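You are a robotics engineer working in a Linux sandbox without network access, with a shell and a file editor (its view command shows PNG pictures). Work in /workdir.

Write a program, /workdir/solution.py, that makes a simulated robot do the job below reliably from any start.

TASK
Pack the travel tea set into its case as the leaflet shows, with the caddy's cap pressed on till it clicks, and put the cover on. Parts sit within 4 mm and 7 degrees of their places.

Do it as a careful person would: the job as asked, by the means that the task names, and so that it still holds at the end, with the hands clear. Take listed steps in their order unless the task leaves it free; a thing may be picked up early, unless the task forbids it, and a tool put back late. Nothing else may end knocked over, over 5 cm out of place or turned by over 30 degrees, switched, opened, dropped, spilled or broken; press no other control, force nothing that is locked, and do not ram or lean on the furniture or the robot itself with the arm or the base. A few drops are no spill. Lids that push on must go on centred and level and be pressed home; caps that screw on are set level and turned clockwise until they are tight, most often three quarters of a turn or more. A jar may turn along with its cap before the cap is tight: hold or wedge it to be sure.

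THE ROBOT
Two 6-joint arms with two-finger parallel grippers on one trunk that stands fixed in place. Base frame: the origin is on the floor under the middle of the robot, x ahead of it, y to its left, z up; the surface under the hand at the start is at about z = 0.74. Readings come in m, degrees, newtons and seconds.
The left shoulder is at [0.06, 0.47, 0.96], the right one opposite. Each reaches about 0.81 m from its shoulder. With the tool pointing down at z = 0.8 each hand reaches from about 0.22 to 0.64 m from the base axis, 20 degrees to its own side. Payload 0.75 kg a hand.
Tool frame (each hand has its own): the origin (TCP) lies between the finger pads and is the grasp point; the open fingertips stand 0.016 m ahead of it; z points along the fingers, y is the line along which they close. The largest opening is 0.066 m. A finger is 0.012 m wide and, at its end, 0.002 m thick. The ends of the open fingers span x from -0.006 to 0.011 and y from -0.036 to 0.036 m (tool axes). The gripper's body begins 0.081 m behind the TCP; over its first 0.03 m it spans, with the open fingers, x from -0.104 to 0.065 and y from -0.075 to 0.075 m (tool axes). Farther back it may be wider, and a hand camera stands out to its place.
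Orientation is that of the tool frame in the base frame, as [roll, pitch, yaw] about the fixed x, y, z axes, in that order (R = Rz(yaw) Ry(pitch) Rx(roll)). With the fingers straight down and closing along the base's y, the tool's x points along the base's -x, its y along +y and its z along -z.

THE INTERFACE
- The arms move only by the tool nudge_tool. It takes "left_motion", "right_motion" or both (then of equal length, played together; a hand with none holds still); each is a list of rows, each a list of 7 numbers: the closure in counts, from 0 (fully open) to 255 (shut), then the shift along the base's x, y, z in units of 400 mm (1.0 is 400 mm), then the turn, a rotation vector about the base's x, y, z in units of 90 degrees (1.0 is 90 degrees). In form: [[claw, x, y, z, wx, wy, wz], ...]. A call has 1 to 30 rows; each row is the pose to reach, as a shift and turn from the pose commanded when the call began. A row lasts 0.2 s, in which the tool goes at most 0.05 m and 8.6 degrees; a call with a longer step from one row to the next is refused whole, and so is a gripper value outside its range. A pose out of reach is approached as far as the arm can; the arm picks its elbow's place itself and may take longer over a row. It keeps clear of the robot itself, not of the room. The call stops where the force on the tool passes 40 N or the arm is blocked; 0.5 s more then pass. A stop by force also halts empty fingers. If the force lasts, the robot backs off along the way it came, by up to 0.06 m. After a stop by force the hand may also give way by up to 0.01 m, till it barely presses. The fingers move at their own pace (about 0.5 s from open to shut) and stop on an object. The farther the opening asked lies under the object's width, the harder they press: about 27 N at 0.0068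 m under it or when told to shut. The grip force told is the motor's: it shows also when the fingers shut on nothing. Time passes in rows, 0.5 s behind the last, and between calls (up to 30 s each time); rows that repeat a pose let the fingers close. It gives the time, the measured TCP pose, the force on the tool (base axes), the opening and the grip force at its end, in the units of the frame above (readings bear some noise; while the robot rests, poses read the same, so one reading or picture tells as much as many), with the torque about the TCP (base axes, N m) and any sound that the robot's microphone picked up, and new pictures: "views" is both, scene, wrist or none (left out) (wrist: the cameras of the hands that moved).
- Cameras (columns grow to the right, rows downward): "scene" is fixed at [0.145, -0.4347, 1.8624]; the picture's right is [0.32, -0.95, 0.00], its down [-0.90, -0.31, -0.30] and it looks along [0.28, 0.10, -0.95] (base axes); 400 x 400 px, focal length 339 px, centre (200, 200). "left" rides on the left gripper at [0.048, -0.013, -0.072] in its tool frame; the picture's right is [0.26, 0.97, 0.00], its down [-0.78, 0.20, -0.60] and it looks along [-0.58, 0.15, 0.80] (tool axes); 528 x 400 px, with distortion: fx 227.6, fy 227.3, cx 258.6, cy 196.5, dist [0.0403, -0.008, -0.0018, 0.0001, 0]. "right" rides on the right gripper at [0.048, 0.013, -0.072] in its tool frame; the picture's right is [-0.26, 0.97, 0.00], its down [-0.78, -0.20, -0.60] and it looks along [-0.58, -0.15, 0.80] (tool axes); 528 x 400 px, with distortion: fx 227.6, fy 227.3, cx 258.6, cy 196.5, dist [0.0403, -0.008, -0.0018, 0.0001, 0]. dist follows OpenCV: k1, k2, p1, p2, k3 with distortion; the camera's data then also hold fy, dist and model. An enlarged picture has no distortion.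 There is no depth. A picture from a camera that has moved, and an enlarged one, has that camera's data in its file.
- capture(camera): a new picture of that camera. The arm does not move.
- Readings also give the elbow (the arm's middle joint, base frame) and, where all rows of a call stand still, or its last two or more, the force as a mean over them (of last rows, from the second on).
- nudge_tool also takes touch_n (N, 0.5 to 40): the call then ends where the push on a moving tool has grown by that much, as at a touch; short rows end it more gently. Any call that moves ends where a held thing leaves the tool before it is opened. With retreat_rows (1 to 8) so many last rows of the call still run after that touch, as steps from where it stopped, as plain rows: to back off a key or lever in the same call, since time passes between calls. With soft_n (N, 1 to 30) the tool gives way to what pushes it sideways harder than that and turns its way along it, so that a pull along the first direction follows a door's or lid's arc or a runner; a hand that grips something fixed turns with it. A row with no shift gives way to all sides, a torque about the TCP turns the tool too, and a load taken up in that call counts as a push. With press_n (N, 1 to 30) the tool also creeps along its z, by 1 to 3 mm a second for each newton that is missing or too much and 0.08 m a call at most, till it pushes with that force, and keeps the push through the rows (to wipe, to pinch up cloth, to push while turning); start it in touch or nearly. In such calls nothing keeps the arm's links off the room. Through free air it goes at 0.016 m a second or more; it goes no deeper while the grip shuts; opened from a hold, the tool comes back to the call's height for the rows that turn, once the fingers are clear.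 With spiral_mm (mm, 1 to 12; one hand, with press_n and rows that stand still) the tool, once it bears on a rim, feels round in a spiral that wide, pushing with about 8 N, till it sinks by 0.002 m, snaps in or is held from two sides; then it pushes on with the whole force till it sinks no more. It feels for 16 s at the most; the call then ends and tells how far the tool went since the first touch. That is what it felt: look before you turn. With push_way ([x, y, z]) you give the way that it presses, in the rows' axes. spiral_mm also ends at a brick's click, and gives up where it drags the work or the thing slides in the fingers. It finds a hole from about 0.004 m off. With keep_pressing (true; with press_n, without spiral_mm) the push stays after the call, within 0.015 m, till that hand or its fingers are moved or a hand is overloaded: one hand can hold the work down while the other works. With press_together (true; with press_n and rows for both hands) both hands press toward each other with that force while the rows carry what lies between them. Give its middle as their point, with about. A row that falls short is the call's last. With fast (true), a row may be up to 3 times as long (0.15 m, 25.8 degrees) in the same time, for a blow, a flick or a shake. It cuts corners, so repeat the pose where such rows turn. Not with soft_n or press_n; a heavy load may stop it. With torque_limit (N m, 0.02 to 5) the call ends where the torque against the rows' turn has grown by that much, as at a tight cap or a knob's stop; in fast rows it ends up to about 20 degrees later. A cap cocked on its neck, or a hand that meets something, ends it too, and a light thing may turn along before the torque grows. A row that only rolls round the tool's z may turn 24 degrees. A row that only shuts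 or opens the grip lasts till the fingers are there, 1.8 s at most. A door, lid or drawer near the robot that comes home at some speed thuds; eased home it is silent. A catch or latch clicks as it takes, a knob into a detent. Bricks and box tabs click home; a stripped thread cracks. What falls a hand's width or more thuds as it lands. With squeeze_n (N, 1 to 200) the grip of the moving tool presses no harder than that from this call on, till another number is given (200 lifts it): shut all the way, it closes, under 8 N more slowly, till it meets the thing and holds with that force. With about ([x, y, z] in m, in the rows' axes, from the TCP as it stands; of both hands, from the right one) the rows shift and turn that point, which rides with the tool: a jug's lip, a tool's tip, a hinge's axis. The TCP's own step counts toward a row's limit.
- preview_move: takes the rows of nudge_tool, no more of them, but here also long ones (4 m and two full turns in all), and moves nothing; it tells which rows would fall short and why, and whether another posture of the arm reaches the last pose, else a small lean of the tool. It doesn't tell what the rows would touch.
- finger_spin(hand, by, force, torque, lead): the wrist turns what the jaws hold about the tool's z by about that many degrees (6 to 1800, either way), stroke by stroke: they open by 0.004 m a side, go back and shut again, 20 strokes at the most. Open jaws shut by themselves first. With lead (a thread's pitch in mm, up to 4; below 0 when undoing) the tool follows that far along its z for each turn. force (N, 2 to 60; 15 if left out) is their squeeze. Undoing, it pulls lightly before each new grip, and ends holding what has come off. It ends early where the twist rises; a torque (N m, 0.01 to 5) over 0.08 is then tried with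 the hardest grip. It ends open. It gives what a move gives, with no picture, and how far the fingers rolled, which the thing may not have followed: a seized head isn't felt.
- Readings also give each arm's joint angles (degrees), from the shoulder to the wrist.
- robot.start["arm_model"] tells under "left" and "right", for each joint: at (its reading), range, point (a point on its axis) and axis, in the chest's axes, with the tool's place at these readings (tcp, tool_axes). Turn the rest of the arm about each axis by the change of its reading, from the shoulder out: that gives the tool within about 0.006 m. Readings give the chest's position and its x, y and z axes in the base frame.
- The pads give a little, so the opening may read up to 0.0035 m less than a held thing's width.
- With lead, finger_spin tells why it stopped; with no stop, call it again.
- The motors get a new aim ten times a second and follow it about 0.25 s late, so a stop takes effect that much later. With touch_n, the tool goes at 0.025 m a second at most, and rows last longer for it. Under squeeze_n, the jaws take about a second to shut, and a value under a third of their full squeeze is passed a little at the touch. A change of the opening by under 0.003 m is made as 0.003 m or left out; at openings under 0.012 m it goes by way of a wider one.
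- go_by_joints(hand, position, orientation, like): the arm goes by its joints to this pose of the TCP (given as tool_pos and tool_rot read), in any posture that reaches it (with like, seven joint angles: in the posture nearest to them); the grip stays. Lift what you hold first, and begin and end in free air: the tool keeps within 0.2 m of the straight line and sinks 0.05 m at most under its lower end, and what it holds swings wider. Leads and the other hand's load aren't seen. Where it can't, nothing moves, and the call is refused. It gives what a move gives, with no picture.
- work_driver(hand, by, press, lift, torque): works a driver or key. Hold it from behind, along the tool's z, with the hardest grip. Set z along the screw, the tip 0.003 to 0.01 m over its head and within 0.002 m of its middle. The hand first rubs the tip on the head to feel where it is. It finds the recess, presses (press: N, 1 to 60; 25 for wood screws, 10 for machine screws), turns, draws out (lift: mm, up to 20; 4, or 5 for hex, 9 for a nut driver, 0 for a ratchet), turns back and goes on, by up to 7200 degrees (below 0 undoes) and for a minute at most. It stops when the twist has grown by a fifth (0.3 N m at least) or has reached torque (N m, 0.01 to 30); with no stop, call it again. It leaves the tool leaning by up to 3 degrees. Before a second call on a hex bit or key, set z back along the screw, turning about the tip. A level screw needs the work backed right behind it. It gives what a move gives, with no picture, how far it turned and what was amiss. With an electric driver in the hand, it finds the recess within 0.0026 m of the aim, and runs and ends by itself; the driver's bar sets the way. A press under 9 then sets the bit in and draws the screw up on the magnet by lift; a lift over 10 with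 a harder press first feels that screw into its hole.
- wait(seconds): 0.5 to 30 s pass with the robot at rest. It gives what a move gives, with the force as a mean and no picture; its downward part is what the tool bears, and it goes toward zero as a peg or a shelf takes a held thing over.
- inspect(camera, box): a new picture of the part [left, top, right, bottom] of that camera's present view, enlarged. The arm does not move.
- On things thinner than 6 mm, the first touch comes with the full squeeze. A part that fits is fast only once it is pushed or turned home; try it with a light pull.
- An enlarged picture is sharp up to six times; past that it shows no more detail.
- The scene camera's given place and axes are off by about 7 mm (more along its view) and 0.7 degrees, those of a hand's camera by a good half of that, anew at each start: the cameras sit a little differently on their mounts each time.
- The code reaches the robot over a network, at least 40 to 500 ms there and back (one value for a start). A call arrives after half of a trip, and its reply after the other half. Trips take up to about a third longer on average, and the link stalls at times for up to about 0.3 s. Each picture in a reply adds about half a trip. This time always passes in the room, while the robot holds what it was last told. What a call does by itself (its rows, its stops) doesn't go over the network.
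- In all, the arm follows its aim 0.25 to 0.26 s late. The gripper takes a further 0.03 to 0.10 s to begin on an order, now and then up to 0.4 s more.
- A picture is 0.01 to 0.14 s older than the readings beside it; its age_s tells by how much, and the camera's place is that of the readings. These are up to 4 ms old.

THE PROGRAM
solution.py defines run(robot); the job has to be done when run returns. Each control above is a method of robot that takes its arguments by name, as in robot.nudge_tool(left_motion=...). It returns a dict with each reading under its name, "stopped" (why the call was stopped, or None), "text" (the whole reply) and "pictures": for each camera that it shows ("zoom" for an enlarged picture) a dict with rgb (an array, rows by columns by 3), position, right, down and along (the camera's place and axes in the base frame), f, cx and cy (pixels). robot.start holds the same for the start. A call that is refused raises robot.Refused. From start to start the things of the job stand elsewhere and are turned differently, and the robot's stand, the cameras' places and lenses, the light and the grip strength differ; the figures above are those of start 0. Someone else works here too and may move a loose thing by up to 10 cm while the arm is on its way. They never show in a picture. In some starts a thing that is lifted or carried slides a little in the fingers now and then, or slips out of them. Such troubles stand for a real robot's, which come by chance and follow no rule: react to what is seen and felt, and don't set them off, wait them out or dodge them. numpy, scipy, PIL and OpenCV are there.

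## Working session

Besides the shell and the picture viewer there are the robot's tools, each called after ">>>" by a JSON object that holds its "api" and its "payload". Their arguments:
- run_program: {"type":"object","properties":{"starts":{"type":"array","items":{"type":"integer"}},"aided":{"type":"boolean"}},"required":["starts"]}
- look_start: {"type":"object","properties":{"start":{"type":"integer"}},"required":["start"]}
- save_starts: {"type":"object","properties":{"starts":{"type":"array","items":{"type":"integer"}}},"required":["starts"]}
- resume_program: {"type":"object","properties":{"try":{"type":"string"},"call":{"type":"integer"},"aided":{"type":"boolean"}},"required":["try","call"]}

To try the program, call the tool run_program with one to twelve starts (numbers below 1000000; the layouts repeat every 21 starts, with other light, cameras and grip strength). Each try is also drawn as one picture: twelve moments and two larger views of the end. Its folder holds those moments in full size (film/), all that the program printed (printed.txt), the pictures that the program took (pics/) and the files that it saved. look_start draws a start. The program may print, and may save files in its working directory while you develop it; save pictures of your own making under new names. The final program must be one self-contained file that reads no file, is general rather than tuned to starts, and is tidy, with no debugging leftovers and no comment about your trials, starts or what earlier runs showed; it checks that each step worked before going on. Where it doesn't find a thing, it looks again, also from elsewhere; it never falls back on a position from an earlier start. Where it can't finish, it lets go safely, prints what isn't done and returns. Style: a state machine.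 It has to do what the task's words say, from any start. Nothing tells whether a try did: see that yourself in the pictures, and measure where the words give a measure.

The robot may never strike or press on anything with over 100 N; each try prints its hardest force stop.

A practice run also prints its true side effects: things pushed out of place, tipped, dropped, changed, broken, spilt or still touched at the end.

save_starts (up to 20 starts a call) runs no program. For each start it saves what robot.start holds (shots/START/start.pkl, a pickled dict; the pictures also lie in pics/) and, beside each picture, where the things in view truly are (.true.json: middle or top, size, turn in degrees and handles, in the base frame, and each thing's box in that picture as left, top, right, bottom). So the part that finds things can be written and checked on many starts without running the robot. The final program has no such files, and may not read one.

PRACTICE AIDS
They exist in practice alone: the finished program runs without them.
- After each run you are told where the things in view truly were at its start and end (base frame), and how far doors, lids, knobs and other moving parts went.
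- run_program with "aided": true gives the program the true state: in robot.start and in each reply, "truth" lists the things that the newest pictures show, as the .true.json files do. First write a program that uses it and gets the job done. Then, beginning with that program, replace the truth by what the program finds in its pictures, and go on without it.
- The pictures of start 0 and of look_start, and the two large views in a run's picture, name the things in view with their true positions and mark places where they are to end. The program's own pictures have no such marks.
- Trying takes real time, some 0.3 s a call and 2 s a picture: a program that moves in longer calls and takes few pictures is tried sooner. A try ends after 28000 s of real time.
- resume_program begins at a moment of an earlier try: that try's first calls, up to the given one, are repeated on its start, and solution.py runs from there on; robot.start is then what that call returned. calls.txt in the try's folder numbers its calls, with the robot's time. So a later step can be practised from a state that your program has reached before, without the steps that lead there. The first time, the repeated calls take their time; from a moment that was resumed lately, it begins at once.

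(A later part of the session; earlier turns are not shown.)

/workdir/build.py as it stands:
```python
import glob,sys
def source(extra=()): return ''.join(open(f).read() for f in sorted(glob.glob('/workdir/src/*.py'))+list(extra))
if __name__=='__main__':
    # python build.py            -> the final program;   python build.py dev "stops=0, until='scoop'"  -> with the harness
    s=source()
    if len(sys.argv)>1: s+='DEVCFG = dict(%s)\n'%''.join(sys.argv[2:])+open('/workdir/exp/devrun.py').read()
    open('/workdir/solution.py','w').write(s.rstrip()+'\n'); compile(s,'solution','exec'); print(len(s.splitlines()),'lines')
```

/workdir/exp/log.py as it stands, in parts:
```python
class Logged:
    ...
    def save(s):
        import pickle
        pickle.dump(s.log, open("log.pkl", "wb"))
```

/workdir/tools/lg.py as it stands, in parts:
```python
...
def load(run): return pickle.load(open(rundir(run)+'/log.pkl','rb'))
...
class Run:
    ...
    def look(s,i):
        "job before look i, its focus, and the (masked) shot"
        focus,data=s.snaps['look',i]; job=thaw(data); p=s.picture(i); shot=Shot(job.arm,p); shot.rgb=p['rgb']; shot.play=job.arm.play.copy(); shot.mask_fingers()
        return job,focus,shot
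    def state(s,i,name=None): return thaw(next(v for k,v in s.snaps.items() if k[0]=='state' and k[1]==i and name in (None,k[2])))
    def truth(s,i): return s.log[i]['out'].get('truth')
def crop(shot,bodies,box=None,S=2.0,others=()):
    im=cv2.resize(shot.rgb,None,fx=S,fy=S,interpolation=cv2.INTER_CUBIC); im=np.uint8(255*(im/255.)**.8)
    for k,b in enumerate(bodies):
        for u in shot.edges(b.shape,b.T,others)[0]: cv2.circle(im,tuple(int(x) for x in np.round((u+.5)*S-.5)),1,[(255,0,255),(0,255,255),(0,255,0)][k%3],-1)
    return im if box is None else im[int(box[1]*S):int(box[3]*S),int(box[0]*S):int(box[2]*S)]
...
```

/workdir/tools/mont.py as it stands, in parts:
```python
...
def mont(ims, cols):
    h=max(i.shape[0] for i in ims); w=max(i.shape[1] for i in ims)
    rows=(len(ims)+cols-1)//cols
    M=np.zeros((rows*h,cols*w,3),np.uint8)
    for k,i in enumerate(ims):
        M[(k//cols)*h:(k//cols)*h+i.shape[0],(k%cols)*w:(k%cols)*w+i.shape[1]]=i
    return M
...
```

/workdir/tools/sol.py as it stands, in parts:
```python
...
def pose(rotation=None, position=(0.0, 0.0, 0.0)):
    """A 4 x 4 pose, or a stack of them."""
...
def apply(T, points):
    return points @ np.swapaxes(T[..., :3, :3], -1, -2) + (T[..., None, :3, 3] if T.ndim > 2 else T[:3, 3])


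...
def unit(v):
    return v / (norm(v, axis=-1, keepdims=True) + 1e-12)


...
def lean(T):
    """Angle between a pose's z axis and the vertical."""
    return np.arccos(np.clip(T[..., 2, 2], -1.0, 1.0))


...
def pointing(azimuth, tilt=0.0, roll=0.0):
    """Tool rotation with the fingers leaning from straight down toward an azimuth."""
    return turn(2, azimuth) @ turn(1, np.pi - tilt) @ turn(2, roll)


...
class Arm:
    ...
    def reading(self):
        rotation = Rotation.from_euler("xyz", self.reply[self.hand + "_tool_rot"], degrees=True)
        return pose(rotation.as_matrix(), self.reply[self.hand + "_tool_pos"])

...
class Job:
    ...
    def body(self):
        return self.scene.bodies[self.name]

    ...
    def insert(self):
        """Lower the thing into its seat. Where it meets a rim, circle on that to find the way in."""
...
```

>>> {"api": "run_program", "payload": {"starts": [42,58,19,5,10,11,12,13], "aided": true}}

```text
start 42: the program ran to its end; ended at 619 s after 327 calls; force stops 0; side effects: none; picture: runs/020_start42/film.png
truly, at the start (base frame, m): fitted tea case middle [0.482, -0.362, 0.753], turned -105.0 degrees; clay brewing pot middle [0.676, 0.064, 0.763], turned 24.0 degrees; sharing pitcher middle [0.581, 0.1, 0.778], turned -126.0 degrees; sealed travel caddy middle [0.598, -0.131, 0.779], turned 46.0 degrees; tasting cup middle [0.433, -0.103, 0.765], turned 92.0 degrees; tasting cup middle [0.42, 0.062, 0.765], turned -90.0 degrees; tasting cup middle [0.313, -0.139, 0.765], turned -67.0 degrees; tasting cup middle [0.42, -0.03, 0.765], turned -90.0 degrees; steel infuser middle [0.5, -0.122, 0.766], turned -90.0 degrees; clay pot lid middle [0.5, 0.062, 0.761], turned -90.0 degrees;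 bamboo tea scoop middle [0.323, 0.012, 0.755], turned -25.0 degrees; bamboo case cover middle [0.473, -0.697, 0.8], turned 178.0 degrees; travel caddy cap middle [0.497, -0.012, 0.756], turned -4.0 degrees; tea ware board middle [0.46, -0.03, 0.744], turned -90.0 degrees; checked towel middle [0.394, 0.3, 0.762], its own corners [[0.302, 0.399, 0.771], [0.302, 0.193, 0.774], [0.489, 0.206, 0.746], [0.5, 0.417, 0.746]], 36% lying open; bamboo washing basket middle [0.5, 0.3, 0.777], turned -90.0 degrees
truly, at the end (base frame, m): fitted tea case middle [0.482, -0.362, 0.753], turned -105.0 degrees; clay brewing pot middle [0.806, 0.049, 0.763], turned -48.0 degrees; sharing pitcher middle [0.528, -0.379, 0.78], turned 112.0 degrees; sealed travel caddy middle [0.504, -0.463, 0.781], turned 4.0 degrees; tasting cup middle [0.484, -0.259, 0.767], turned 94.0 degrees; tasting cup middle [0.468, -0.324, 0.767], turned -106.0 degrees; tasting cup middle [0.451, -0.389, 0.767], turned -108.0 degrees; tasting cup middle [0.433, -0.455, 0.767], turned -119.0 degrees; steel infuser middle [0.5, -0.122, 0.766], turned -90.0 degrees; clay pot lid middle [0.5, 0.062, 0.761], turned -90.0 degrees; bamboo tea scoop middle [0.414, -0.345, 0.768], turned 75.0 degrees; bamboo case cover middle [0.473, -0.697, 0.8], turned 178.0 degrees; travel caddy cap middle [0.497, -0.012, 0.756], turned -4.0 degrees
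324 finish pot w=64.7 f=[-13.4 -10.1   2.9]
END calls=328 t=619 cpu=79 wall=566 left: ['pot', 'cap', 'infuser', 'lid', 'cover'] {'pot': 6, ('search', 'pot'): 6, 'room': 5}

start 58: the program ran to its end; ended at 951 s after 561 calls; force stops 0; side effects: none; picture: runs/020_start58/film.png
truly, at the start (base frame, m): fitted tea case middle [0.479, -0.276, 0.753], turned -99.0 degrees; clay brewing pot middle [0.659, 0.071, 0.763], turned -121.0 degrees; sharing pitcher middle [0.609, 0.176, 0.778], turned 135.0 degrees; sealed travel caddy middle [0.58, -0.022, 0.779], turned -90.0 degrees; tasting cup middle [0.409, -0.05, 0.765], turned -49.0 degrees; tasting cup middle [0.42, 0.162, 0.765], turned -90.0 degrees; tasting cup middle [0.322, -0.066, 0.765], turned -151.0 degrees; tasting cup middle [0.393, 0.089, 0.765], turned -130.0 degrees; steel infuser middle [0.5, -0.022, 0.766], turned -90.0 degrees; clay pot lid middle [0.5, 0.162, 0.761], turned -90.0 degrees; bamboo tea scoop middle [0.282, 0.071, 0.749], turned 83.0 degrees; bamboo case cover middle [0.515, -0.625, 0.8], turned -165.0 degrees; travel caddy cap middle [0.5, 0.07, 0.756], turned -90.0 degrees; tea ware board middle [0.46, 0.07, 0.744], turned -90.0 degrees; checked towel middle [0.394, 0.4, 0.762], its own corners [[0.302, 0.499, 0.771], [0.302, 0.293, 0.774], [0.489, 0.306, 0.746], [0.5, 0.517, 0.746]], 36% lying open; bamboo washing basket middle [0.5, 0.4, 0.777], turned -90.0 degrees
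truly, at the end (base frame, m): fitted tea case middle [0.479, -0.276, 0.753], turned -99.0 degrees; clay brewing pot middle [0.54, -0.197, 0.773], turned 107.0 degrees; sharing pitcher middle [0.526, -0.287, 0.78], turned 36.0 degrees; sealed travel caddy middle [0.511, -0.375, 0.781], turned -49.0 degrees; tasting cup middle [0.472, -0.171, 0.767], turned -64.0 degrees; tasting cup middle [0.462, -0.239, 0.767], turned -138.0 degrees; tasting cup middle [0.45, -0.307, 0.767], turned 176.0 degrees; steel infuser middle [0.54, -0.196, 0.788], turned -116.0 degrees; clay pot lid middle [0.54, -0.196, 0.813], turned -165.0 degrees; bamboo tea scoop middle [0.409, -0.265, 0.768], turned -100.0 degrees; bamboo case cover middle [0.479, -0.276, 0.81], turned -99.0 degrees; travel caddy cap middle [0.511, -0.375, 0.81], turned -175.0 degrees; checked towel middle [0.394, 0.4, 0.762], its own corners [[0.302, 0.499, 0.771], [0.302, 0.293, 0.774], [0.489, 0.306, 0.746], [0.5, 0.517, 0.746]], 36% lying open
559 finish cover w=27.7 f=[ 0.5 -0.4 -6.1]
END calls=562 t=950 cpu=93 wall=864 left: [] {('search', 'green cup'): 2, ('search', 'lid'): 2}

start 19: the program ran to its end; ended at 1335 s after 738 calls; force stops 0; side effects: none; picture: runs/020_start19/film.png
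truly, at the start (base frame, m): fitted tea case middle [0.473, -0.21, 0.753], turned -85.0 degrees; clay brewing pot middle [0.67, 0.235, 0.763], turned 29.0 degrees; sharing pitcher middle [0.583, 0.3, 0.778], turned 4.0 degrees; sealed travel caddy middle [0.675, 0.13, 0.771], turned 142.0 degrees; tasting cup middle [0.386, 0.091, 0.765], turned -125.0 degrees; tasting cup middle [0.42, 0.262, 0.765], turned -90.0 degrees; tasting cup middle [0.328, 0.01, 0.757], turned 70.0 degrees; tasting cup middle [0.427, 0.181, 0.765], turned 57.0 degrees; steel infuser middle [0.5, 0.078, 0.766], turned -90.0 degrees; clay pot lid middle [0.5, 0.262, 0.761], turned -90.0 degrees; bamboo tea scoop middle [0.289, 0.191, 0.752], turned -103.0 degrees; bamboo case cover middle [0.527, -0.551, 0.8], turned 16.0 degrees; travel caddy cap middle [0.506, 0.152, 0.756], turned 131.0 degrees; tea ware board middle [0.46, 0.17, 0.744], turned -90.0 degrees
truly, at the end (base frame, m): fitted tea case middle [0.475, -0.209, 0.753], turned -84.0 degrees; clay brewing pot middle [0.511, -0.116, 0.773], turned -22.0 degrees; sharing pitcher middle [0.522, -0.209, 0.78], turned -22.0 degrees; sealed travel caddy middle [0.531, -0.295, 0.781], turned 147.0 degrees; tasting cup middle [0.441, -0.109, 0.767], turned -166.0 degrees; tasting cup middle [0.448, -0.177, 0.767], turned -137.0 degrees; tasting cup middle [0.454, -0.245, 0.767], turned 39.0 degrees; tasting cup middle [0.461, -0.312, 0.767], turned 3.0 degrees; clay pot lid middle [0.51, -0.116, 0.813], turned -119.0 degrees; bamboo tea scoop middle [0.403, -0.216, 0.768], turned 96.0 degrees; bamboo case cover middle [0.474, -0.209, 0.81], turned 95.0 degrees; travel caddy cap middle [0.531, -0.295, 0.81], turned 77.0 degrees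; checked towel middle [0.394, 0.5, 0.762], its own corners [[0.302, 0.599, 0.771], [0.302, 0.393, 0.774], [0.489, 0.406, 0.746], [0.5, 0.617, 0.746]], 36% lying open; bamboo washing basket middle [0.5, 0.5, 0.777], turned -90.0 degrees
736 finish cover w=27.8 f=[-0.2  0.6 -5.7]
END calls=739 t=1335 cpu=137 wall=1105 left: [] {'scoop': 4, ('search', 'green cup'): 2, ('search', 'infuser'): 6, 'pitcher': 3, 'blocked': 2, ('search', 'pitcher'): 2, 'caddy': 3}

start 5: the program ran to its end; ended at 328 s after 168 calls; force stops 0; side effects: none; picture: runs/020_start5/film.png
truly, at the start (base frame, m): fitted tea case middle [0.465, -0.171, 0.753], turned 0.0 degrees; clay brewing pot middle [0.669, 0.265, 0.763], turned -90.0 degrees; sharing pitcher middle [0.666, 0.175, 0.77], turned -61.0 degrees; sealed travel caddy middle [0.58, 0.078, 0.779], turned -90.0 degrees; tasting cup middle [0.42, 0.078, 0.765], turned -90.0 degrees; tasting cup middle [0.42, 0.262, 0.765], turned -90.0 degrees; tasting cup middle [0.275, 0.101, 0.76], turned 110.0 degrees; tasting cup middle [0.463, 0.167, 0.765], turned 8.0 degrees; steel infuser middle [0.5, 0.078, 0.766], turned -90.0 degrees; clay pot lid middle [0.5, 0.262, 0.761], turned -90.0 degrees; bamboo tea scoop middle [0.36, 0.175, 0.755], turned 146.0 degrees; bamboo case cover middle [0.437, -0.543, 0.8], turned -52.0 degrees; travel caddy cap middle [0.569, 0.141, 0.756], turned -93.0 degrees; tea ware board middle [0.46, 0.17, 0.744], turned -90.0 degrees; checked towel middle [0.394, 0.5, 0.762], its own corners [[0.302, 0.599, 0.771], [0.302, 0.393, 0.774], [0.489, 0.406, 0.746], [0.5, 0.617, 0.746]], 36% lying open; bamboo washing basket middle [0.5, 0.5, 0.777], turned -90.0 degrees
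truly, at the end (base frame, m): fitted tea case middle [0.465, -0.171, 0.753], turned 0.0 degrees; clay brewing pot middle [0.669, 0.265, 0.763], turned -90.0 degrees; sharing pitcher middle [0.666, 0.175, 0.77], turned -61.0 degrees; sealed travel caddy middle [0.58, 0.078, 0.779], turned -90.0 degrees; tasting cup middle [0.363, -0.194, 0.767], turned -75.0 degrees; tasting cup middle [0.42, 0.262, 0.765], turned -90.0 degrees; tasting cup middle [0.275, 0.101, 0.76], turned 110.0 degrees; tasting cup middle [0.463, 0.167, 0.765], turned 8.0 degrees; steel infuser middle [0.5, 0.078, 0.766], turned -90.0 degrees; clay pot lid middle [0.5, 0.262, 0.761], turned -90.0 degrees; bamboo tea scoop middle [0.465, -0.243, 0.768], turned 180.0 degrees; bamboo case cover middle [0.437, -0.543, 0.8], turned -52.0 degrees; travel caddy cap middle [0.569, 0.141, 0.756], turned -93.0 degrees; tea ware board middle [0.46, 0.17, 0.744], turned -90.0 degrees; checked towel middle [0.394, 0.5, 0.762], its own corners [[0.302, 0.599, 0.771], [0.302, 0.393, 0.774], [0.489, 0.406, 0.746], [0.5, 0.617, 0.746]], 36% lying open; bamboo washing basket middle [0.5, 0.5, 0.777], turned -90.0 degrees
168 recover white cup w=62.6 f=[-0.4  1.6  4.3]
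END calls=169 t=328 cpu=63 wall=360 left: ['blue cup', 'white cup', 'black cup', 'pot', 'pitcher', 'caddy', 'cap', 'infuser', 'lid', 'cover'] {'white cup': 7, 'blocked': 7}

start 10: the program ran to its end; ended at 1076 s after 554 calls; force stops 0; side effects: none; picture: runs/020_start10/film.png
truly, at the start (base frame, m): fitted tea case middle [0.514, -0.263, 0.753], turned -84.0 degrees; clay brewing pot middle [0.576, 0.065, 0.771], turned -90.0 degrees; sharing pitcher middle [0.637, 0.148, 0.774], turned -148.0 degrees; sealed travel caddy middle [0.523, -0.017, 0.779], turned -176.0 degrees; tasting cup middle [0.416, 0.011, 0.765], turned 163.0 degrees; tasting cup middle [0.417, 0.158, 0.765], turned -90.0 degrees; tasting cup middle [0.315, -0.072, 0.765], turned -145.0 degrees; tasting cup middle [0.39, 0.088, 0.765], turned -83.0 degrees; steel infuser middle [0.664, 0.066, 0.758], turned -171.0 degrees; clay pot lid middle [0.497, 0.158, 0.761], turned -90.0 degrees; bamboo tea scoop middle [0.337, 0.117, 0.755], turned -90.0 degrees; bamboo case cover middle [0.48, -0.651, 0.8], turned 170.0 degrees; travel caddy cap middle [0.496, 0.066, 0.756], turned -90.0 degrees; tea ware board middle [0.456, 0.066, 0.744], turned -90.0 degrees
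truly, at the end (base frame, m): fitted tea case middle [0.514, -0.263, 0.753], turned -84.0 degrees; clay brewing pot middle [0.552, -0.17, 0.773], turned -169.0 degrees; sharing pitcher middle [0.562, -0.263, 0.78], turned 165.0 degrees; sealed travel caddy middle [0.572, -0.349, 0.781], turned 150.0 degrees; tasting cup middle [0.48, -0.164, 0.767], turned 135.0 degrees; tasting cup middle [0.488, -0.232, 0.767], turned -109.0 degrees; tasting cup middle [0.495, -0.3, 0.767], turned 180.0 degrees; steel infuser middle [0.554, -0.17, 0.788], turned -144.0 degrees; clay pot lid middle [0.555, -0.169, 0.813], turned -173.0 degrees; bamboo tea scoop middle [0.445, -0.272, 0.768], turned 96.0 degrees; bamboo case cover middle [0.515, -0.264, 0.81], turned -84.0 degrees; travel caddy cap middle [0.572, -0.349, 0.81], turned -148.0 degrees; checked towel middle [0.394, 0.4, 0.762], its own corners [[0.302, 0.499, 0.771], [0.302, 0.293, 0.774], [0.489, 0.306, 0.746], [0.5, 0.517, 0.746]], 36% lying open
552 finish cover w=27.9 f=[ 0.8 -0.6 -5.2]
END calls=555 t=1076 cpu=88 wall=908 left: [] {}

start 11: the program ran to its end; ended at 1238 s after 664 calls; force stops 0; side effects: none; picture: runs/020_start11/film.png
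truly, at the start (base frame, m): fitted tea case middle [0.524, -0.156, 0.753], turned -88.0 degrees; clay brewing pot middle [0.675, 0.198, 0.763], turned -104.0 degrees; sharing pitcher middle [0.638, 0.277, 0.774], turned -85.0 degrees; sealed travel caddy middle [0.58, 0.078, 0.779], turned -90.0 degrees; tasting cup middle [0.411, 0.087, 0.765], turned -85.0 degrees; tasting cup middle [0.42, 0.262, 0.765], turned -90.0 degrees; tasting cup middle [0.307, 0.012, 0.76], turned -14.0 degrees; tasting cup middle [0.42, 0.17, 0.765], turned -90.0 degrees; steel infuser middle [0.49, 0.071, 0.766], turned 167.0 degrees; clay pot lid middle [0.5, 0.262, 0.761], turned -90.0 degrees; bamboo tea scoop middle [0.303, 0.237, 0.755], turned -46.0 degrees; bamboo case cover middle [0.483, -0.489, 0.8], turned -98.0 degrees; travel caddy cap middle [0.5, 0.17, 0.756], turned -90.0 degrees; tea ware board middle [0.46, 0.17, 0.744], turned -90.0 degrees; checked towel middle [0.394, 0.5, 0.762], its own corners [[0.302, 0.599, 0.771], [0.302, 0.393, 0.774], [0.489, 0.406, 0.746], [0.5, 0.617, 0.746]], 36% lying open
truly, at the end (base frame, m): fitted tea case middle [0.524, -0.156, 0.753], turned -88.0 degrees; clay brewing pot middle [0.569, -0.067, 0.773], turned -133.0 degrees; sealed travel caddy middle [0.574, -0.246, 0.781], turned -148.0 degrees; tasting cup middle [0.496, -0.056, 0.767], turned -103.0 degrees; tasting cup middle [0.5, -0.123, 0.767], turned -133.0 degrees; tasting cup middle [0.5, -0.192, 0.767], turned -85.0 degrees; tasting cup middle [0.503, -0.26, 0.767], turned -139.0 degrees; clay pot lid middle [0.569, -0.068, 0.813], turned -158.0 degrees; bamboo tea scoop middle [0.453, -0.159, 0.768], turned -88.0 degrees; bamboo case cover middle [0.524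, -0.157, 0.81], turned -88.0 degrees; travel caddy cap middle [0.574, -0.246, 0.81], turned 169.0 degrees; checked towel middle [0.394, 0.5, 0.762], its own corners [[0.302, 0.599, 0.771], [0.302, 0.393, 0.774], [0.489, 0.406, 0.746], [0.5, 0.617, 0.746]], 36% lying open; bamboo washing basket middle [0.5, 0.5, 0.777], turned -90.0 degrees; red t-shirt middle [0.599, 0.507, 0.783], its own corners (two of the hem, then the upper outer ends) [[0.518, 0.519, 0.747], [0.607, 0.534, 0.746], [0.618, 0.407, 0.746], [0.545, 0.583, 0.747]], the middle of its top edge [0.687, 0.447, 0.747], 16% lying open
662 finish cover w=27.7 f=[-2.9 -1.9 -0.6]
END calls=665 t=1238 cpu=138 wall=1058 left: [] {'black cup': 3, ('search', 'infuser'): 2}

start 12: the program ran to its end; ended at 382 s after 177 calls; force stops 0; side effects: none; picture: runs/020_start12/film.png
truly, at the start (base frame, m): fitted tea case middle [0.502, -0.188, 0.753], turned -80.0 degrees; clay brewing pot middle [0.677, 0.17, 0.763], turned -9.0 degrees; sharing pitcher middle [0.567, 0.306, 0.778], turned 4.0 degrees; sealed travel caddy middle [0.67, 0.294, 0.771], turned 111.0 degrees; tasting cup middle [0.388, 0.087, 0.765], turned 179.0 degrees; tasting cup middle [0.482, 0.251, 0.765], turned -7.0 degrees; tasting cup middle [0.274, 0.043, 0.76], turned 64.0 degrees; tasting cup middle [0.393, 0.17, 0.765], turned 177.0 degrees; steel infuser middle [0.501, 0.079, 0.766], turned -89.0 degrees; clay pot lid middle [0.573, 0.229, 0.761], turned 91.0 degrees; bamboo tea scoop middle [0.341, 0.177, 0.755], turned -86.0 degrees; bamboo case cover middle [0.435, -0.522, 0.8], turned -151.0 degrees; travel caddy cap middle [0.519, 0.152, 0.756], turned -126.0 degrees; tea ware board middle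 [0.46, 0.17, 0.744], turned -89.0 degrees
truly, at the end (base frame, m): fitted tea case middle [0.502, -0.188, 0.753], turned -80.0 degrees; clay brewing pot middle [0.677, 0.17, 0.763], turned -9.0 degrees; sharing pitcher middle [0.567, 0.306, 0.778], turned 4.0 degrees; sealed travel caddy middle [0.67, 0.294, 0.771], turned 111.0 degrees; tasting cup middle [0.462, -0.091, 0.767], turned 163.0 degrees; tasting cup middle [0.482, 0.251, 0.765], turned -7.0 degrees; tasting cup middle [0.274, 0.043, 0.76], turned 64.0 degrees; tasting cup middle [0.393, 0.17, 0.765], turned 177.0 degrees; steel infuser middle [0.501, 0.079, 0.766], turned -89.0 degrees; clay pot lid middle [0.573, 0.229, 0.761], turned 91.0 degrees; bamboo tea scoop middle [0.433, -0.2, 0.768], turned -80.0 degrees; bamboo case cover middle [0.435, -0.522, 0.8], turned -151.0 degrees; travel caddy cap middle [0.519, 0.152, 0.756], turned -126.0 degrees; tea ware board middle [0.46, 0.17, 0.744], turned -89.0 degrees; checked towel middle [0.394, 0.5, 0.762], its own corners [[0.302, 0.599, 0.771], [0.302, 0.393, 0.774], [0.489, 0.406, 0.746], [0.5, 0.617, 0.746]], 36% lying open; bamboo washing basket middle [0.5, 0.5, 0.777], turned -90.0 degrees
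177 recover white cup w=63.0 f=[-2.  -4.5  3.2]
END calls=178 t=382 cpu=66 wall=389 left: ['blue cup', 'white cup', 'black cup', 'pot', 'pitcher', 'caddy', 'cap', 'infuser', 'lid', 'cover'] {'white cup': 7, 'blocked': 7}

start 13: the program ran to its end; ended at 1564 s after 721 calls; force stops 0; side effects: none; picture: runs/020_start13/film.png
truly, at the start (base frame, m): fitted tea case middle [0.407, -0.239, 0.753], turned -178.0 degrees; clay brewing pot middle [0.673, 0.257, 0.763], turned 155.0 degrees; sharing pitcher middle [0.596, 0.166, 0.778], turned -80.0 degrees; sealed travel caddy middle [0.539, 0.098, 0.779], turned 0.0 degrees; tasting cup middle [0.283, 0.181, 0.761], turned 93.0 degrees; tasting cup middle [0.405, 0.224, 0.765], turned 121.0 degrees; tasting cup middle [0.453, 0.068, 0.765], turned -125.0 degrees; tasting cup middle [0.397, 0.148, 0.765], turned 26.0 degrees; steel infuser middle [0.671, 0.124, 0.758], turned -94.0 degrees; clay pot lid middle [0.5, 0.262, 0.761], turned -90.0 degrees; bamboo tea scoop middle [0.34, 0.22, 0.755], turned -90.0 degrees; bamboo case cover middle [0.454, -0.545, 0.8], turned 140.0 degrees; travel caddy cap middle [0.498, 0.191, 0.756], turned 1.0 degrees; tea ware board middle [0.46, 0.17, 0.744], turned -90.0 degrees
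truly, at the end (base frame, m): fitted tea case middle [0.407, -0.239, 0.753], turned -178.0 degrees; clay brewing pot middle [0.498, -0.282, 0.773], turned 87.0 degrees; sharing pitcher middle [0.406, -0.286, 0.78], turned -133.0 degrees; tasting cup middle [0.509, -0.212, 0.767], turned 22.0 degrees; tasting cup middle [0.441, -0.213, 0.767], turned 88.0 degrees; tasting cup middle [0.372, -0.215, 0.767], turned -99.0 degrees; steel infuser middle [0.499, -0.281, 0.788], turned -144.0 degrees; clay pot lid middle [0.5, -0.28, 0.813], turned 178.0 degrees; bamboo tea scoop middle [0.405, -0.165, 0.768], turned 2.0 degrees; bamboo case cover middle [0.408, -0.238, 0.81], turned -178.0 degrees; checked towel middle [0.394, 0.5, 0.762], its own corners [[0.302, 0.599, 0.771], [0.302, 0.393, 0.774], [0.489, 0.406, 0.746], [0.5, 0.617, 0.746]], 36% lying open; bamboo washing basket middle [0.5, 0.5, 0.777], turned -90.0 degrees
719 finish cover w=27.6 f=[ 0.4 -2.3 -3.9]
END calls=722 t=1563 cpu=124 wall=1246 left: [] {'scoop': 4, ('search', 'blue cup'): 2, ('retry', 'scoop'): 1}
```

```bash
cd /workdir; awk '/== pot/{p=1} p' runs/020_start42/trace.txt | cut -c1-170 | head -48; echo; awk '/== white/{p=1} p' runs/020_start5/trace.txt | cut -c1-170 | head -24
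```

```text
== pot left cost 17.8 tilt 48/48 [0.34, 0.0, 0.748] t=535 cpu=67 wall=506
   look 300: 1 seen | pot 0.96 [ 4.4 -2.8  0.1] tilt 0/0 
   look 302: 1 seen | pot 0.95 [ 4.8 -3.   0.1] tilt 0/0 
312 withdraw pot w=65.9 f=[12.1 -8.8 -4.1]
   look 314: 0 seen LOST {'pot'} | pot UNSEEN [-125.2   12.     0.1] tilt 0/0 
314 search pot w=65.9 f=[13.8 -9.3 -5.3]
   look 316: 0 seen LOST {'pot'}  
316 make_room pot w=65.9 f=[-2.4  0.8 -3.4]
316 search pot w=65.9 f=[-2.4  0.8 -3.4]
   look 322: 0 seen LOST {'pot'}  
322 make_room pot w=64.7 f=[-17.  -12.    2.5]
322 make_room pot w=64.7 f=[-17.  -12.    2.5]
322 search pot w=64.7 f=[-17.  -12.    2.5]
   look 324: 0 seen LOST {'pot'}  
324 make_room pot w=64.7 f=[-13.4 -10.1   2.9]
324 make_room pot w=64.7 f=[-13.4 -10.1   2.9]
324 finish pot w=64.7 f=[-13.4 -10.1   2.9]
END calls=328 t=619 cpu=79 wall=566 left: ['pot', 'cap', 'infuser', 'lid', 'cover'] {'pot': 6, ('search', 'pot'): 6, 'room': 5}

== white cup right cost 2.9 tilt 38/26 seat t=251 cpu=59 wall=322
   look 131: 3 seen | white cup 0.85 [-0.   1.3  0.8] tilt 63/64 
   TEXT 132 right hand out of reach, approached as far as the arm can: row 1 (row 1: the arm would meet the robot's body; short by 0.009 m and
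   BLOCKED 132 ('out of reach',) ['approach', 'straight', 'straight', 'follow', '_send']
132 recover white cup w=62.6 f=[-1.7 -0.7  5.6]
== white cup right cost 2.9 tilt 38/26 seat t=269 cpu=60 wall=330
   look 137: 3 seen | white cup 0.86 [0.  0.7 0.8] tilt 63/64 
   TEXT 138 right hand out of reach, approached as far as the arm can: row 1 (row 1: the arm would meet the robot's body; short by 0.016 m and
   BLOCKED 138 ('out of reach',) ['approach', 'straight', 'straight', 'follow', '_send']
138 recover white cup w=62.6 f=[ 0.9 -1.   3.4]
== white cup right cost 2.9 tilt 38/26 seat t=280 cpu=60 wall=334
   look 143: 3 seen | white cup 0.86 [0.  0.5 0.8] tilt 63/64 
   TEXT 144 right hand out of reach, approached as far as the arm can: row 1 (row 1: the arm would meet the robot's body; short by 0.009 m and
   BLOCKED 144 ('out of reach',) ['approach', 'straight', 'straight', 'follow', '_send']
144 recover white cup w=62.6 f=[-0.5 -5.2  4.5]
== white cup right cost 2.9 tilt 37/26 seat t=290 cpu=61 wall=339
   look 149: 3 seen | white cup 0.85 [0.  0.3 0.7] tilt 63/64 
   TEXT 150 right hand out of reach, approached as far as the arm can: row 1 (row 1: the arm would meet the robot's body; short by 0.011 m and
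   BLOCKED 150 ('out of reach',) ['approach', 'straight', 'straight', 'follow', '_send']
150 recover white cup w=62.6 f=[-0.4  5.9  3.9]
== white cup right cost 2.9 tilt 37/26 seat t=300 cpu=62 wall=345
   look 155: 3 seen | white cup 0.88 [0.1 0.2 0.6] tilt 63/64 
   TEXT 156 right hand out of reach, approached as far as the arm can: row 1 (row 1: the arm would meet the robot's body; short by 0.017 m and
   BLOCKED 156 ('out of reach',) ['approach', 'straight', 'straight', 'follow', '_send']
```

```bash
cd /workdir/tools && python lg.py 020_start42 297 314; python - <<'EOF'
from lg import *
R=Run('020_start42')
for i in (300,302,314): print(i,[(t['centre']) for t in R.truth(i) if 'pot' in t['name'] and 'lid' not in t['name']])
for run,i in (('020_start5',132),('020_start5',138),('020_start12',None)):
    log,_=load(run); i=i or next(k for k,e in enumerate(log) if 'out of reach' in e['out']['text'])
    print([l for l in log[i]['out']['text'].splitlines() if 'out of reach' in l], log[i]['out']['right_tool_pos'],log[i]['out']['right_tool_rot'],log[i]['out']['right_elbow'],log[i]['out']['left_tool_pos'],log[i]['out']['left_tool_rot'])
print(R.log[0]['out'].keys())
EOF
```

```text
297 approach l 19 d [ 353. -211.  -65.] [ 22. -26. -36.] p [611.8 457.5 963.4] q [  6.  24.  80. -17.  52.  19.] f [-12.   2.  -1.] w64.7  
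298 approach l 18 d [   7. -356. -126.] [ -6. -17. -32.] p [621.3 103.5 838.6] q [ 37.  49.  68. -33.  23.  38.] f [-5.  4.  3.] w64.7  
299 approach l 3 d [8. 3. 6.] [-0. -1.  0.] p [624.7 104.7 839.8] q [ 36.  49.  67. -34.  23.  38.] f [-10.   8.   4.] w64.7  
300 capture approach
301 approach l 6 d [ 32. -14. -29.] [-0.  0. -0.] p [657.6  89.8 810.4] q [ 36.  60.  51. -26.  27.  30.] f [-16.  11.   4.] w64.7  
302 capture approach
303 approach l 4 d [ 7. -4. -8.] [-0.  0. -0.] p [664.8  85.4 802.5] q [ 36.  64.  46. -24.  29.  27.] f [-16.  11.   4.] w64.7  
304 approach l 3 d [-0. -0. 12.] [-0. -1. -0.] p [663.1  87.2 798.1] q [ 35.  63.  47. -23.  28.  27.] f [12. -8. -6.] w64.7  
305 approach l 3 d [-1. -5. -3.] [-0.  0. -0.] p [664.5  87.6 800.6] q [ 35.  63.  46. -24.  28.  27.] f [-7.  7. -0.] w64.7  
306 approach l 3 d [-2. -0. -3.] [ 0.  0. -0.] p [663.5  86.5 800.3] q [ 35.  63.  46. -23.  28.  26.] f [-9.  7.  0.] w64.7  
307 approach l 5 d [ 16.  -1. -18.] [0. 0. 0.] p [676.   78.6 790.6] q [ 35.  69.  36. -19.  32.  22.] f [-19.  13.   4.] w64.7  
308 approach l 3 d [-1. -2. -1.] [-0.  0.  0.] p [677.7  80.2 789. ] q [ 35.  70.  35. -20.  32.  22.] f [-17.  14.   4.] w64.7  
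309 approach l 3 d [ 1. -0. 14.] [-0. -1. -0.] p [676.9  78.9 789. ] q [ 35.  70.  35. -19.  32.  22.] f [10. -8. -5.] w64.7  
310 approach l 3 d [-0.  0. -0.] [-0.  0.  0.] p [676.9  78.9 789.2] q [ 35.  70.  35. -19.  32.  22.] f [ 9. -7. -4.] w64.7  
311 grasp l 2 d [0. 0. 0.] [0. 0. 0.] p [677.3  79.7 789.6] q [ 35.  70.  35. -19.  32.  23.] f [ 15. -11.  -4.] w0.0  
312 grasp l 2 d [0. 0. 0.] [0. 0. 0.] p [677.7  80.7 789.3] q [ 35.  70.  36. -20.  32.  23.] f [12. -9. -4.] w65.9  
313 withdraw l 9 d [-54.  23.  47.] [ 0. -1.  1.] p [626.9 105.  837.9] q [ 36.  50.  67. -32.  23.  37.] f [14. -9. -5.] w65.9  
314 capture withdraw
300 [[0.676, 0.064, 0.763]]
302 [[0.676, 0.064, 0.763]]
314 [[0.806, 0.049, 0.763]]
["right hand out of reach, approached as far as the arm can: row 1 (row 1: the arm would meet the robot's body; short by 0.009 m and 0.0 degrees)"] [0.2132, 0.1092, 0.8326] [-167.2, -39.7, -22.6] [0.071, -0.177, 1.046] [0.2685, 0.6764, 1.041] [-177.1, 2.0, -133.8]
["right hand out of reach, approached as far as the arm can: row 1 (row 1: the arm would meet the robot's body; short by 0.016 m and 1.0 degrees)"] [0.2126, 0.1068, 0.8331] [-167.9, -39.7, -22.6] [0.071, -0.1769, 1.046] [0.2685, 0.6764, 1.041] [-177.1, 2.0, -133.8]
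["right hand out of reach, approached as far as the arm can: row 1 (row 1: the arm would meet the robot's body; short by 0.004 m and 0.0 degrees)"] [0.2464, 0.0448, 0.8016] [-179.2, 33.4, -172.1] [0.0991, -0.2179, 1.1288] [0.2582, 0.6791, 1.0385] [177.0, -0.5, -130.8]
dict_keys(['stopped', 'text', 'clock', 'left_tool_pos', 'left_tool_rot', 'left_contact_force', 'left_wrist_torque', 'left_grip_width', 'left_grasp_force', 'left_joint angles', 'left_elbow', 'right_tool_pos', 'right_tool_rot', 'right_contact_force', 'right_wrist_torque', 'right_grip_width', 'right_grasp_force', 'right_joint angles', 'right_elbow', 'chest position', 'chest axes', 'truth', 'pictures', 'arm_model'])
```

View /workdir/runs/020_start5/film.png

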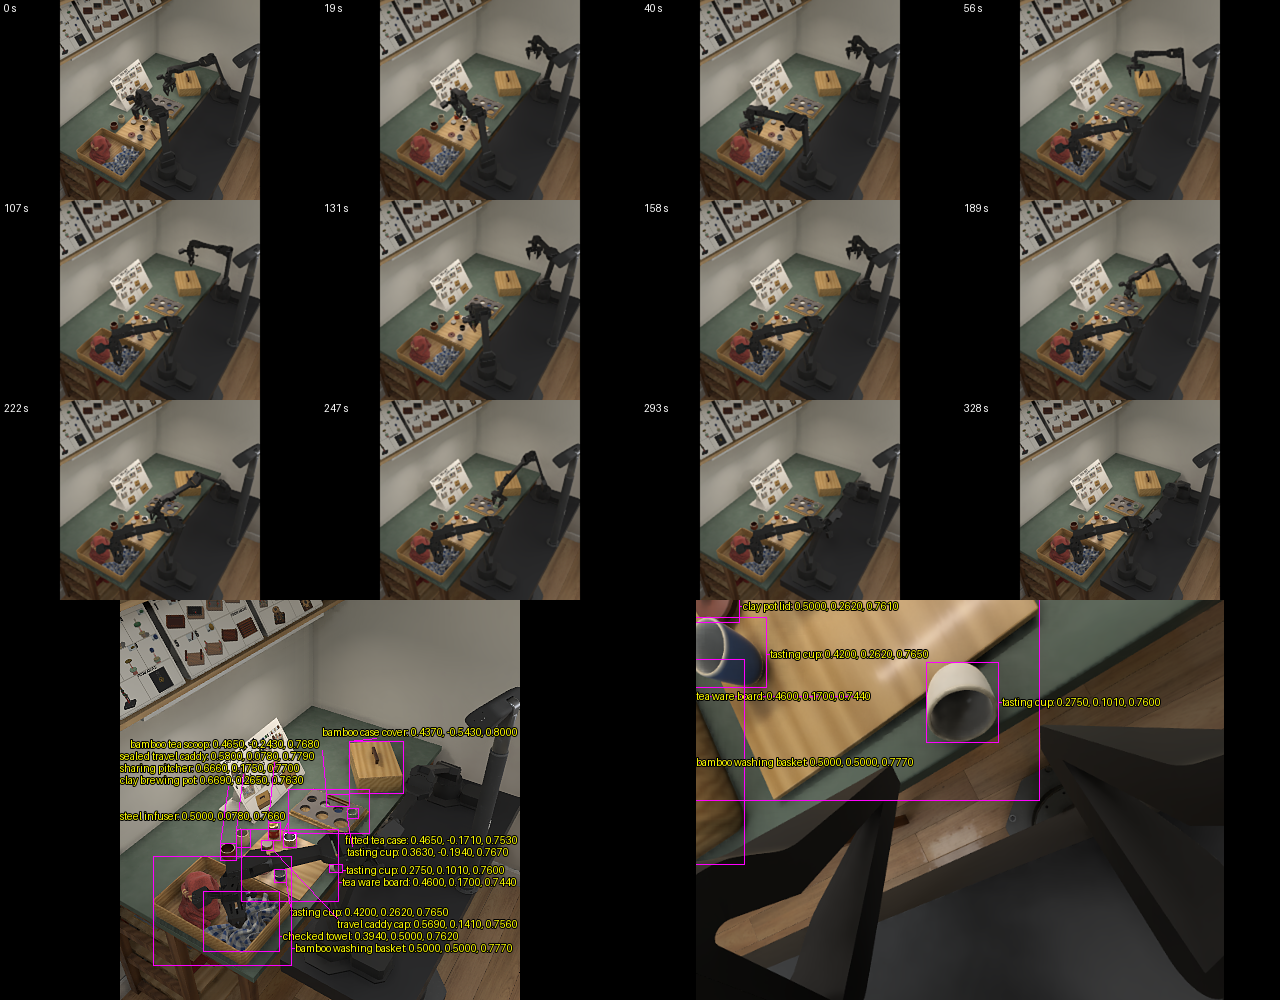

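```bash
cd /workdir/tools && python - <<'EOF'
from lg import *
for run in ('020_start42','019_start0','020_start58','020_start10','020_start19','020_start13','020_start11','019_start1'):
    R=Run(run)
    for k in R.snaps:
        if k[0]=='state' and k[2]=='grasp':
            j=R.state(k[1],'grasp'); tilt=180-lean(j.leg.take)/DEG
            if tilt>39 and j.name in PARTS:
                T=j.arm.tool; tip=apply(T,np.array([PAD_X,0,TIP])*MM); d=unit(T[:3,2]*[1,1,0]); rel=tip-j.body.T[:3,3]
                p=apply(j.leg.take,np.array([PAD_X,0,TIP])*MM)-j.body.T[:3,3]
                print(run,k[1],j.name,'tilt %.0f cost %.1f'%(tilt,j.leg.cost),'tip past centre %.1f (plan %.1f) side %.1f height %.1f (plan %.1f)'%(rel@d/MM,p@d/MM,rel@T[:3,1]/MM,rel[2]/MM,p[2]/MM),'w %.1f'%(R.log[k[1]+1]['out'][j.arm.hand+'_grip_width']*1e3), j.arm.q/DEG)
R=Run('020_start42')
ims=[]
for i in (302,314):
    job,focus,shot=R.look(i); ims.append(crop(shot,[job.scene.bodies['pot']],None,1.3))
save('../out/m1.png',mont(ims,2))
EOF
```

```text
020_start42 310 pot tilt 48 cost 17.8 tip past centre -0.8 (plan -1.7) side -1.0 height 42.9 (plan 41.2) w 0.0 [-35.07  69.84  35.11  18.93  32.07 -21.91]
019_start0 312 pot tilt 48 cost 15.3 tip past centre 0.8 (plan 0.9) side 0.6 height 40.9 (plan 39.2) w 55.4 [-32.43  68.75  37.35   0.    30.1    3.45]
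020_start58 341 pot tilt 40 cost 7.2 tip past centre 6.0 (plan 5.6) side 0.8 height 26.6 (plan 26.1) w 58.2 [-34.83  68.7   36.84   3.52  34.46  -4.92]
020_start10 412 infuser tilt 40 cost 7.2 tip past centre 2.7 (plan 2.7) side 0.8 height 30.8 (plan 30.1) w 53.0 [-33.99  67.51  37.98   0.28  32.99  -2.1 ]
020_start19 476 caddy tilt 40 cost 7.0 tip past centre 6.5 (plan 6.4) side -0.3 height 33.2 (plan 33.3) w 43.5 [-31.38  64.58  43.79  15.54  34.79 -17.6 ]
019_start1 374 pot tilt 40 cost 3.7 tip past centre 4.5 (plan 5.6) side 0.3 height 24.1 (plan 26.1) w 58.7 [-24.98  61.01  52.59 -20.    26.4   25.64]
```

View /workdir/out/m1.png

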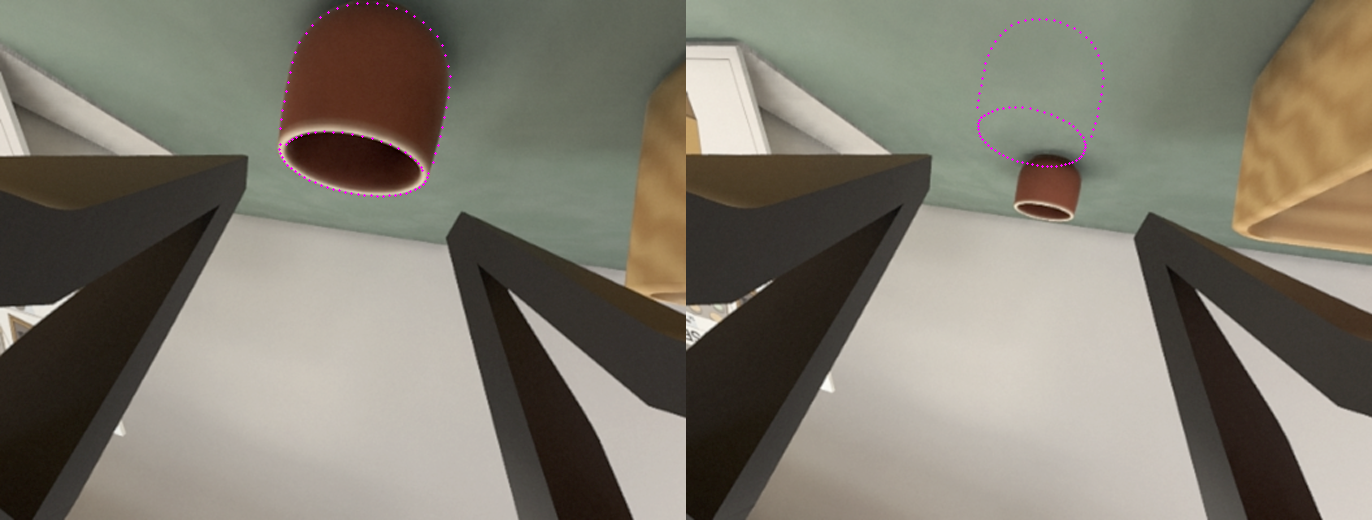

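```bash
cd /workdir && python - <<'EOF'
import pickle
st=pickle.load(open('shots/0/start.pkl','rb')); m=st['arm_model']['left']
print(m['range'])
EOF
cat > exp/probe.py <<'EOF'

def run(robot):
    arm = Arm(robot, "right"); base = pose(pointing(0), arm.reading[:3, 3]); first=True
    def ok(*Ts):
        nonlocal first
        Ts=np.array(Ts); rows = np.c_[np.zeros(len(Ts)), (Ts[:, :3, 3] - base[:3, 3]) / 0.4, Rotation.from_matrix(Ts[:, :3, :3] @ base[:3, :3].T).as_rotvec(degrees=True) / 90]
        o = robot.preview_move(right_motion=rows.tolist())
        return o["text"]
    out=[]
    for x, y in [(0.10,-0.1),(0.14,-0.1),(0.16,-0.1),(0.18,-0.1),(0.19,-0.1),(0.20,-0.1),(0.21,-0.1),(0.14,0.0),(0.18,0.0),(0.20,0.0),(0.14,0.08),(0.0,-0.1),(0.16,-0.25),(0.2,-0.3),(0.2,-0.7),(0.16,-0.75)]:
        t = ok(pose(pointing(np.pi/2), (x, y, 1.0)), pose(pointing(np.pi/2), (x, y, 0.76)))
        out.append("%s %s" % ((x, y), t))
    open("probe.txt","w").write("\n".join(out)); print(out[0][:600])
EOF
python - <<'EOF'
import sys; sys.path.insert(0,'/workdir')
import build
open('/workdir/solution.py','w').write(build.source(['/workdir/exp/probe.py']))
EOF
```

```text
[[-175.0, 175.0], [-104.0, 70.0], [0.0, 0.0], [2.0, 178.0], [-175.0, 175.0], [-105.0, 126.0], [-175.0, 175.0]]
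```

>>> {"api": "run_program", "payload": {"starts": [5], "aided": true}}

```text
start 5: the program ran to its end; ended at 2 s after 16 calls; force stops 0; side effects: none; picture: runs/021_start5/film.png
truly, at the start (base frame, m): fitted tea case middle [0.465, -0.171, 0.753], turned 0.0 degrees; clay brewing pot middle [0.669, 0.265, 0.763], turned -90.0 degrees; sharing pitcher middle [0.666, 0.175, 0.77], turned -61.0 degrees; sealed travel caddy middle [0.58, 0.078, 0.779], turned -90.0 degrees; tasting cup middle [0.42, 0.078, 0.765], turned -90.0 degrees; tasting cup middle [0.42, 0.262, 0.765], turned -90.0 degrees; tasting cup middle [0.275, 0.101, 0.76], turned 110.0 degrees; tasting cup middle [0.463, 0.167, 0.765], turned 8.0 degrees; steel infuser middle [0.5, 0.078, 0.766], turned -90.0 degrees; clay pot lid middle [0.5, 0.262, 0.761], turned -90.0 degrees; bamboo tea scoop middle [0.36, 0.175, 0.755], turned 146.0 degrees; bamboo case cover middle [0.437, -0.543, 0.8], turned -52.0 degrees; travel caddy cap middle [0.569, 0.141, 0.756], turned -93.0 degrees; tea ware board middle [0.46, 0.17, 0.744], turned -90.0 degrees; checked towel middle [0.394, 0.5, 0.762], its own corners [[0.302, 0.599, 0.771], [0.302, 0.393, 0.774], [0.489, 0.406, 0.746], [0.5, 0.617, 0.746]], 36% lying open; bamboo washing basket middle [0.5, 0.5, 0.777], turned -90.0 degrees
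truly, at the end (base frame, m): fitted tea case middle [0.465, -0.171, 0.753], turned 0.0 degrees; clay brewing pot middle [0.669, 0.265, 0.763], turned -90.0 degrees; sharing pitcher middle [0.666, 0.175, 0.77], turned -61.0 degrees; sealed travel caddy middle [0.58, 0.078, 0.779], turned -90.0 degrees; tasting cup middle [0.42, 0.078, 0.765], turned -90.0 degrees; tasting cup middle [0.42, 0.262, 0.765], turned -90.0 degrees; tasting cup middle [0.275, 0.101, 0.76], turned 110.0 degrees; tasting cup middle [0.463, 0.167, 0.765], turned 8.0 degrees; steel infuser middle [0.5, 0.078, 0.766], turned -90.0 degrees; clay pot lid middle [0.5, 0.262, 0.761], turned -90.0 degrees; bamboo tea scoop middle [0.36, 0.175, 0.755], turned 146.0 degrees; bamboo case cover middle [0.437, -0.543, 0.8], turned -52.0 degrees; travel caddy cap middle [0.569, 0.141, 0.756], turned -93.0 degrees; tea ware board middle [0.46, 0.17, 0.744], turned -90.0 degrees; checked towel middle [0.394, 0.5, 0.762], its own corners [[0.302, 0.599, 0.771], [0.302, 0.393, 0.774], [0.489, 0.406, 0.746], [0.5, 0.617, 0.746]], 36% lying open; bamboo washing basket middle [0.5, 0.5, 0.777], turned -90.0 degrees
(0.1, -0.1) right hand would fall short: row 2 (row 2: the arm would meet the robot's body; short by 0.081 m and 0.0 degrees; no clear posture reaches the last pose from here)
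```

```bash
cd /workdir && cut -c1-190 runs/021_start5/probe.txt | sed 's/right hand would fall short: //; s/the arm would meet the robot.s body/BODY/'
```

```text
(0.1, -0.1) row 2 (row 2: BODY; short by 0.081 m and 0.0 degrees; no clear posture reaches the last pose from here)
(0.14, -0.1) row 2 (row 2: BODY; short by 0.081 m and 0.0 degrees; no clear posture reaches the last pose from here)
(0.16, -0.1) row 2 (row 2: BODY; short by 0.081 m and 0.0 degrees; no clear posture reaches the last pose from here)
(0.18, -0.1) row 2 (row 2: BODY; short by 0.081 m and 0.0 degrees; no clear posture reaches the last pose from here)
(0.19, -0.1) row 2 (row 2: BODY; short by 0.081 m and 0.0 degrees; no clear posture reaches the last pose from here)
(0.2, -0.1) row 2 (row 2: BODY; short by 0.081 m and 0.0 degrees; no clear posture reaches the last pose from here)
(0.21, -0.1) row 2 (row 2: BODY; short by 0.078 m and 0.0 degrees; no clear posture reaches the last pose from here)
(0.14, 0.0) row 2 (row 2: BODY; short by 0.081 m and 0.0 degrees; no clear posture reaches the last pose from here)
(0.18, 0.0) row 2 (row 2: BODY; short by 0.081 m and 0.0 degrees; no clear posture reaches the last pose from here)
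(0.2, 0.0) row 2 (row 2: BODY; short by 0.081 m and 0.0 degrees; no clear posture reaches the last pose from here)
(0.14, 0.08) row 1, 2 (row 1: the arm is stretched; short by 0.007 m and 2.0 degrees; no clear posture reaches the last pose from here)
(0.0, -0.1) row 2 (row 2: BODY; short by 0.081 m and 0.0 degrees; no clear posture reaches the last pose from here)
(0.16, -0.25) row 2 (row 2: BODY; short by 0.081 m and 0.0 degrees; no clear posture reaches the last pose from here)
(0.2, -0.3) row 2 (row 2: BODY; short by 0.081 m and 0.0 degrees; no clear posture reaches the last pose from here)
(0.2, -0.7) every row is in reach
(0.16, -0.75) every row is in reach
```

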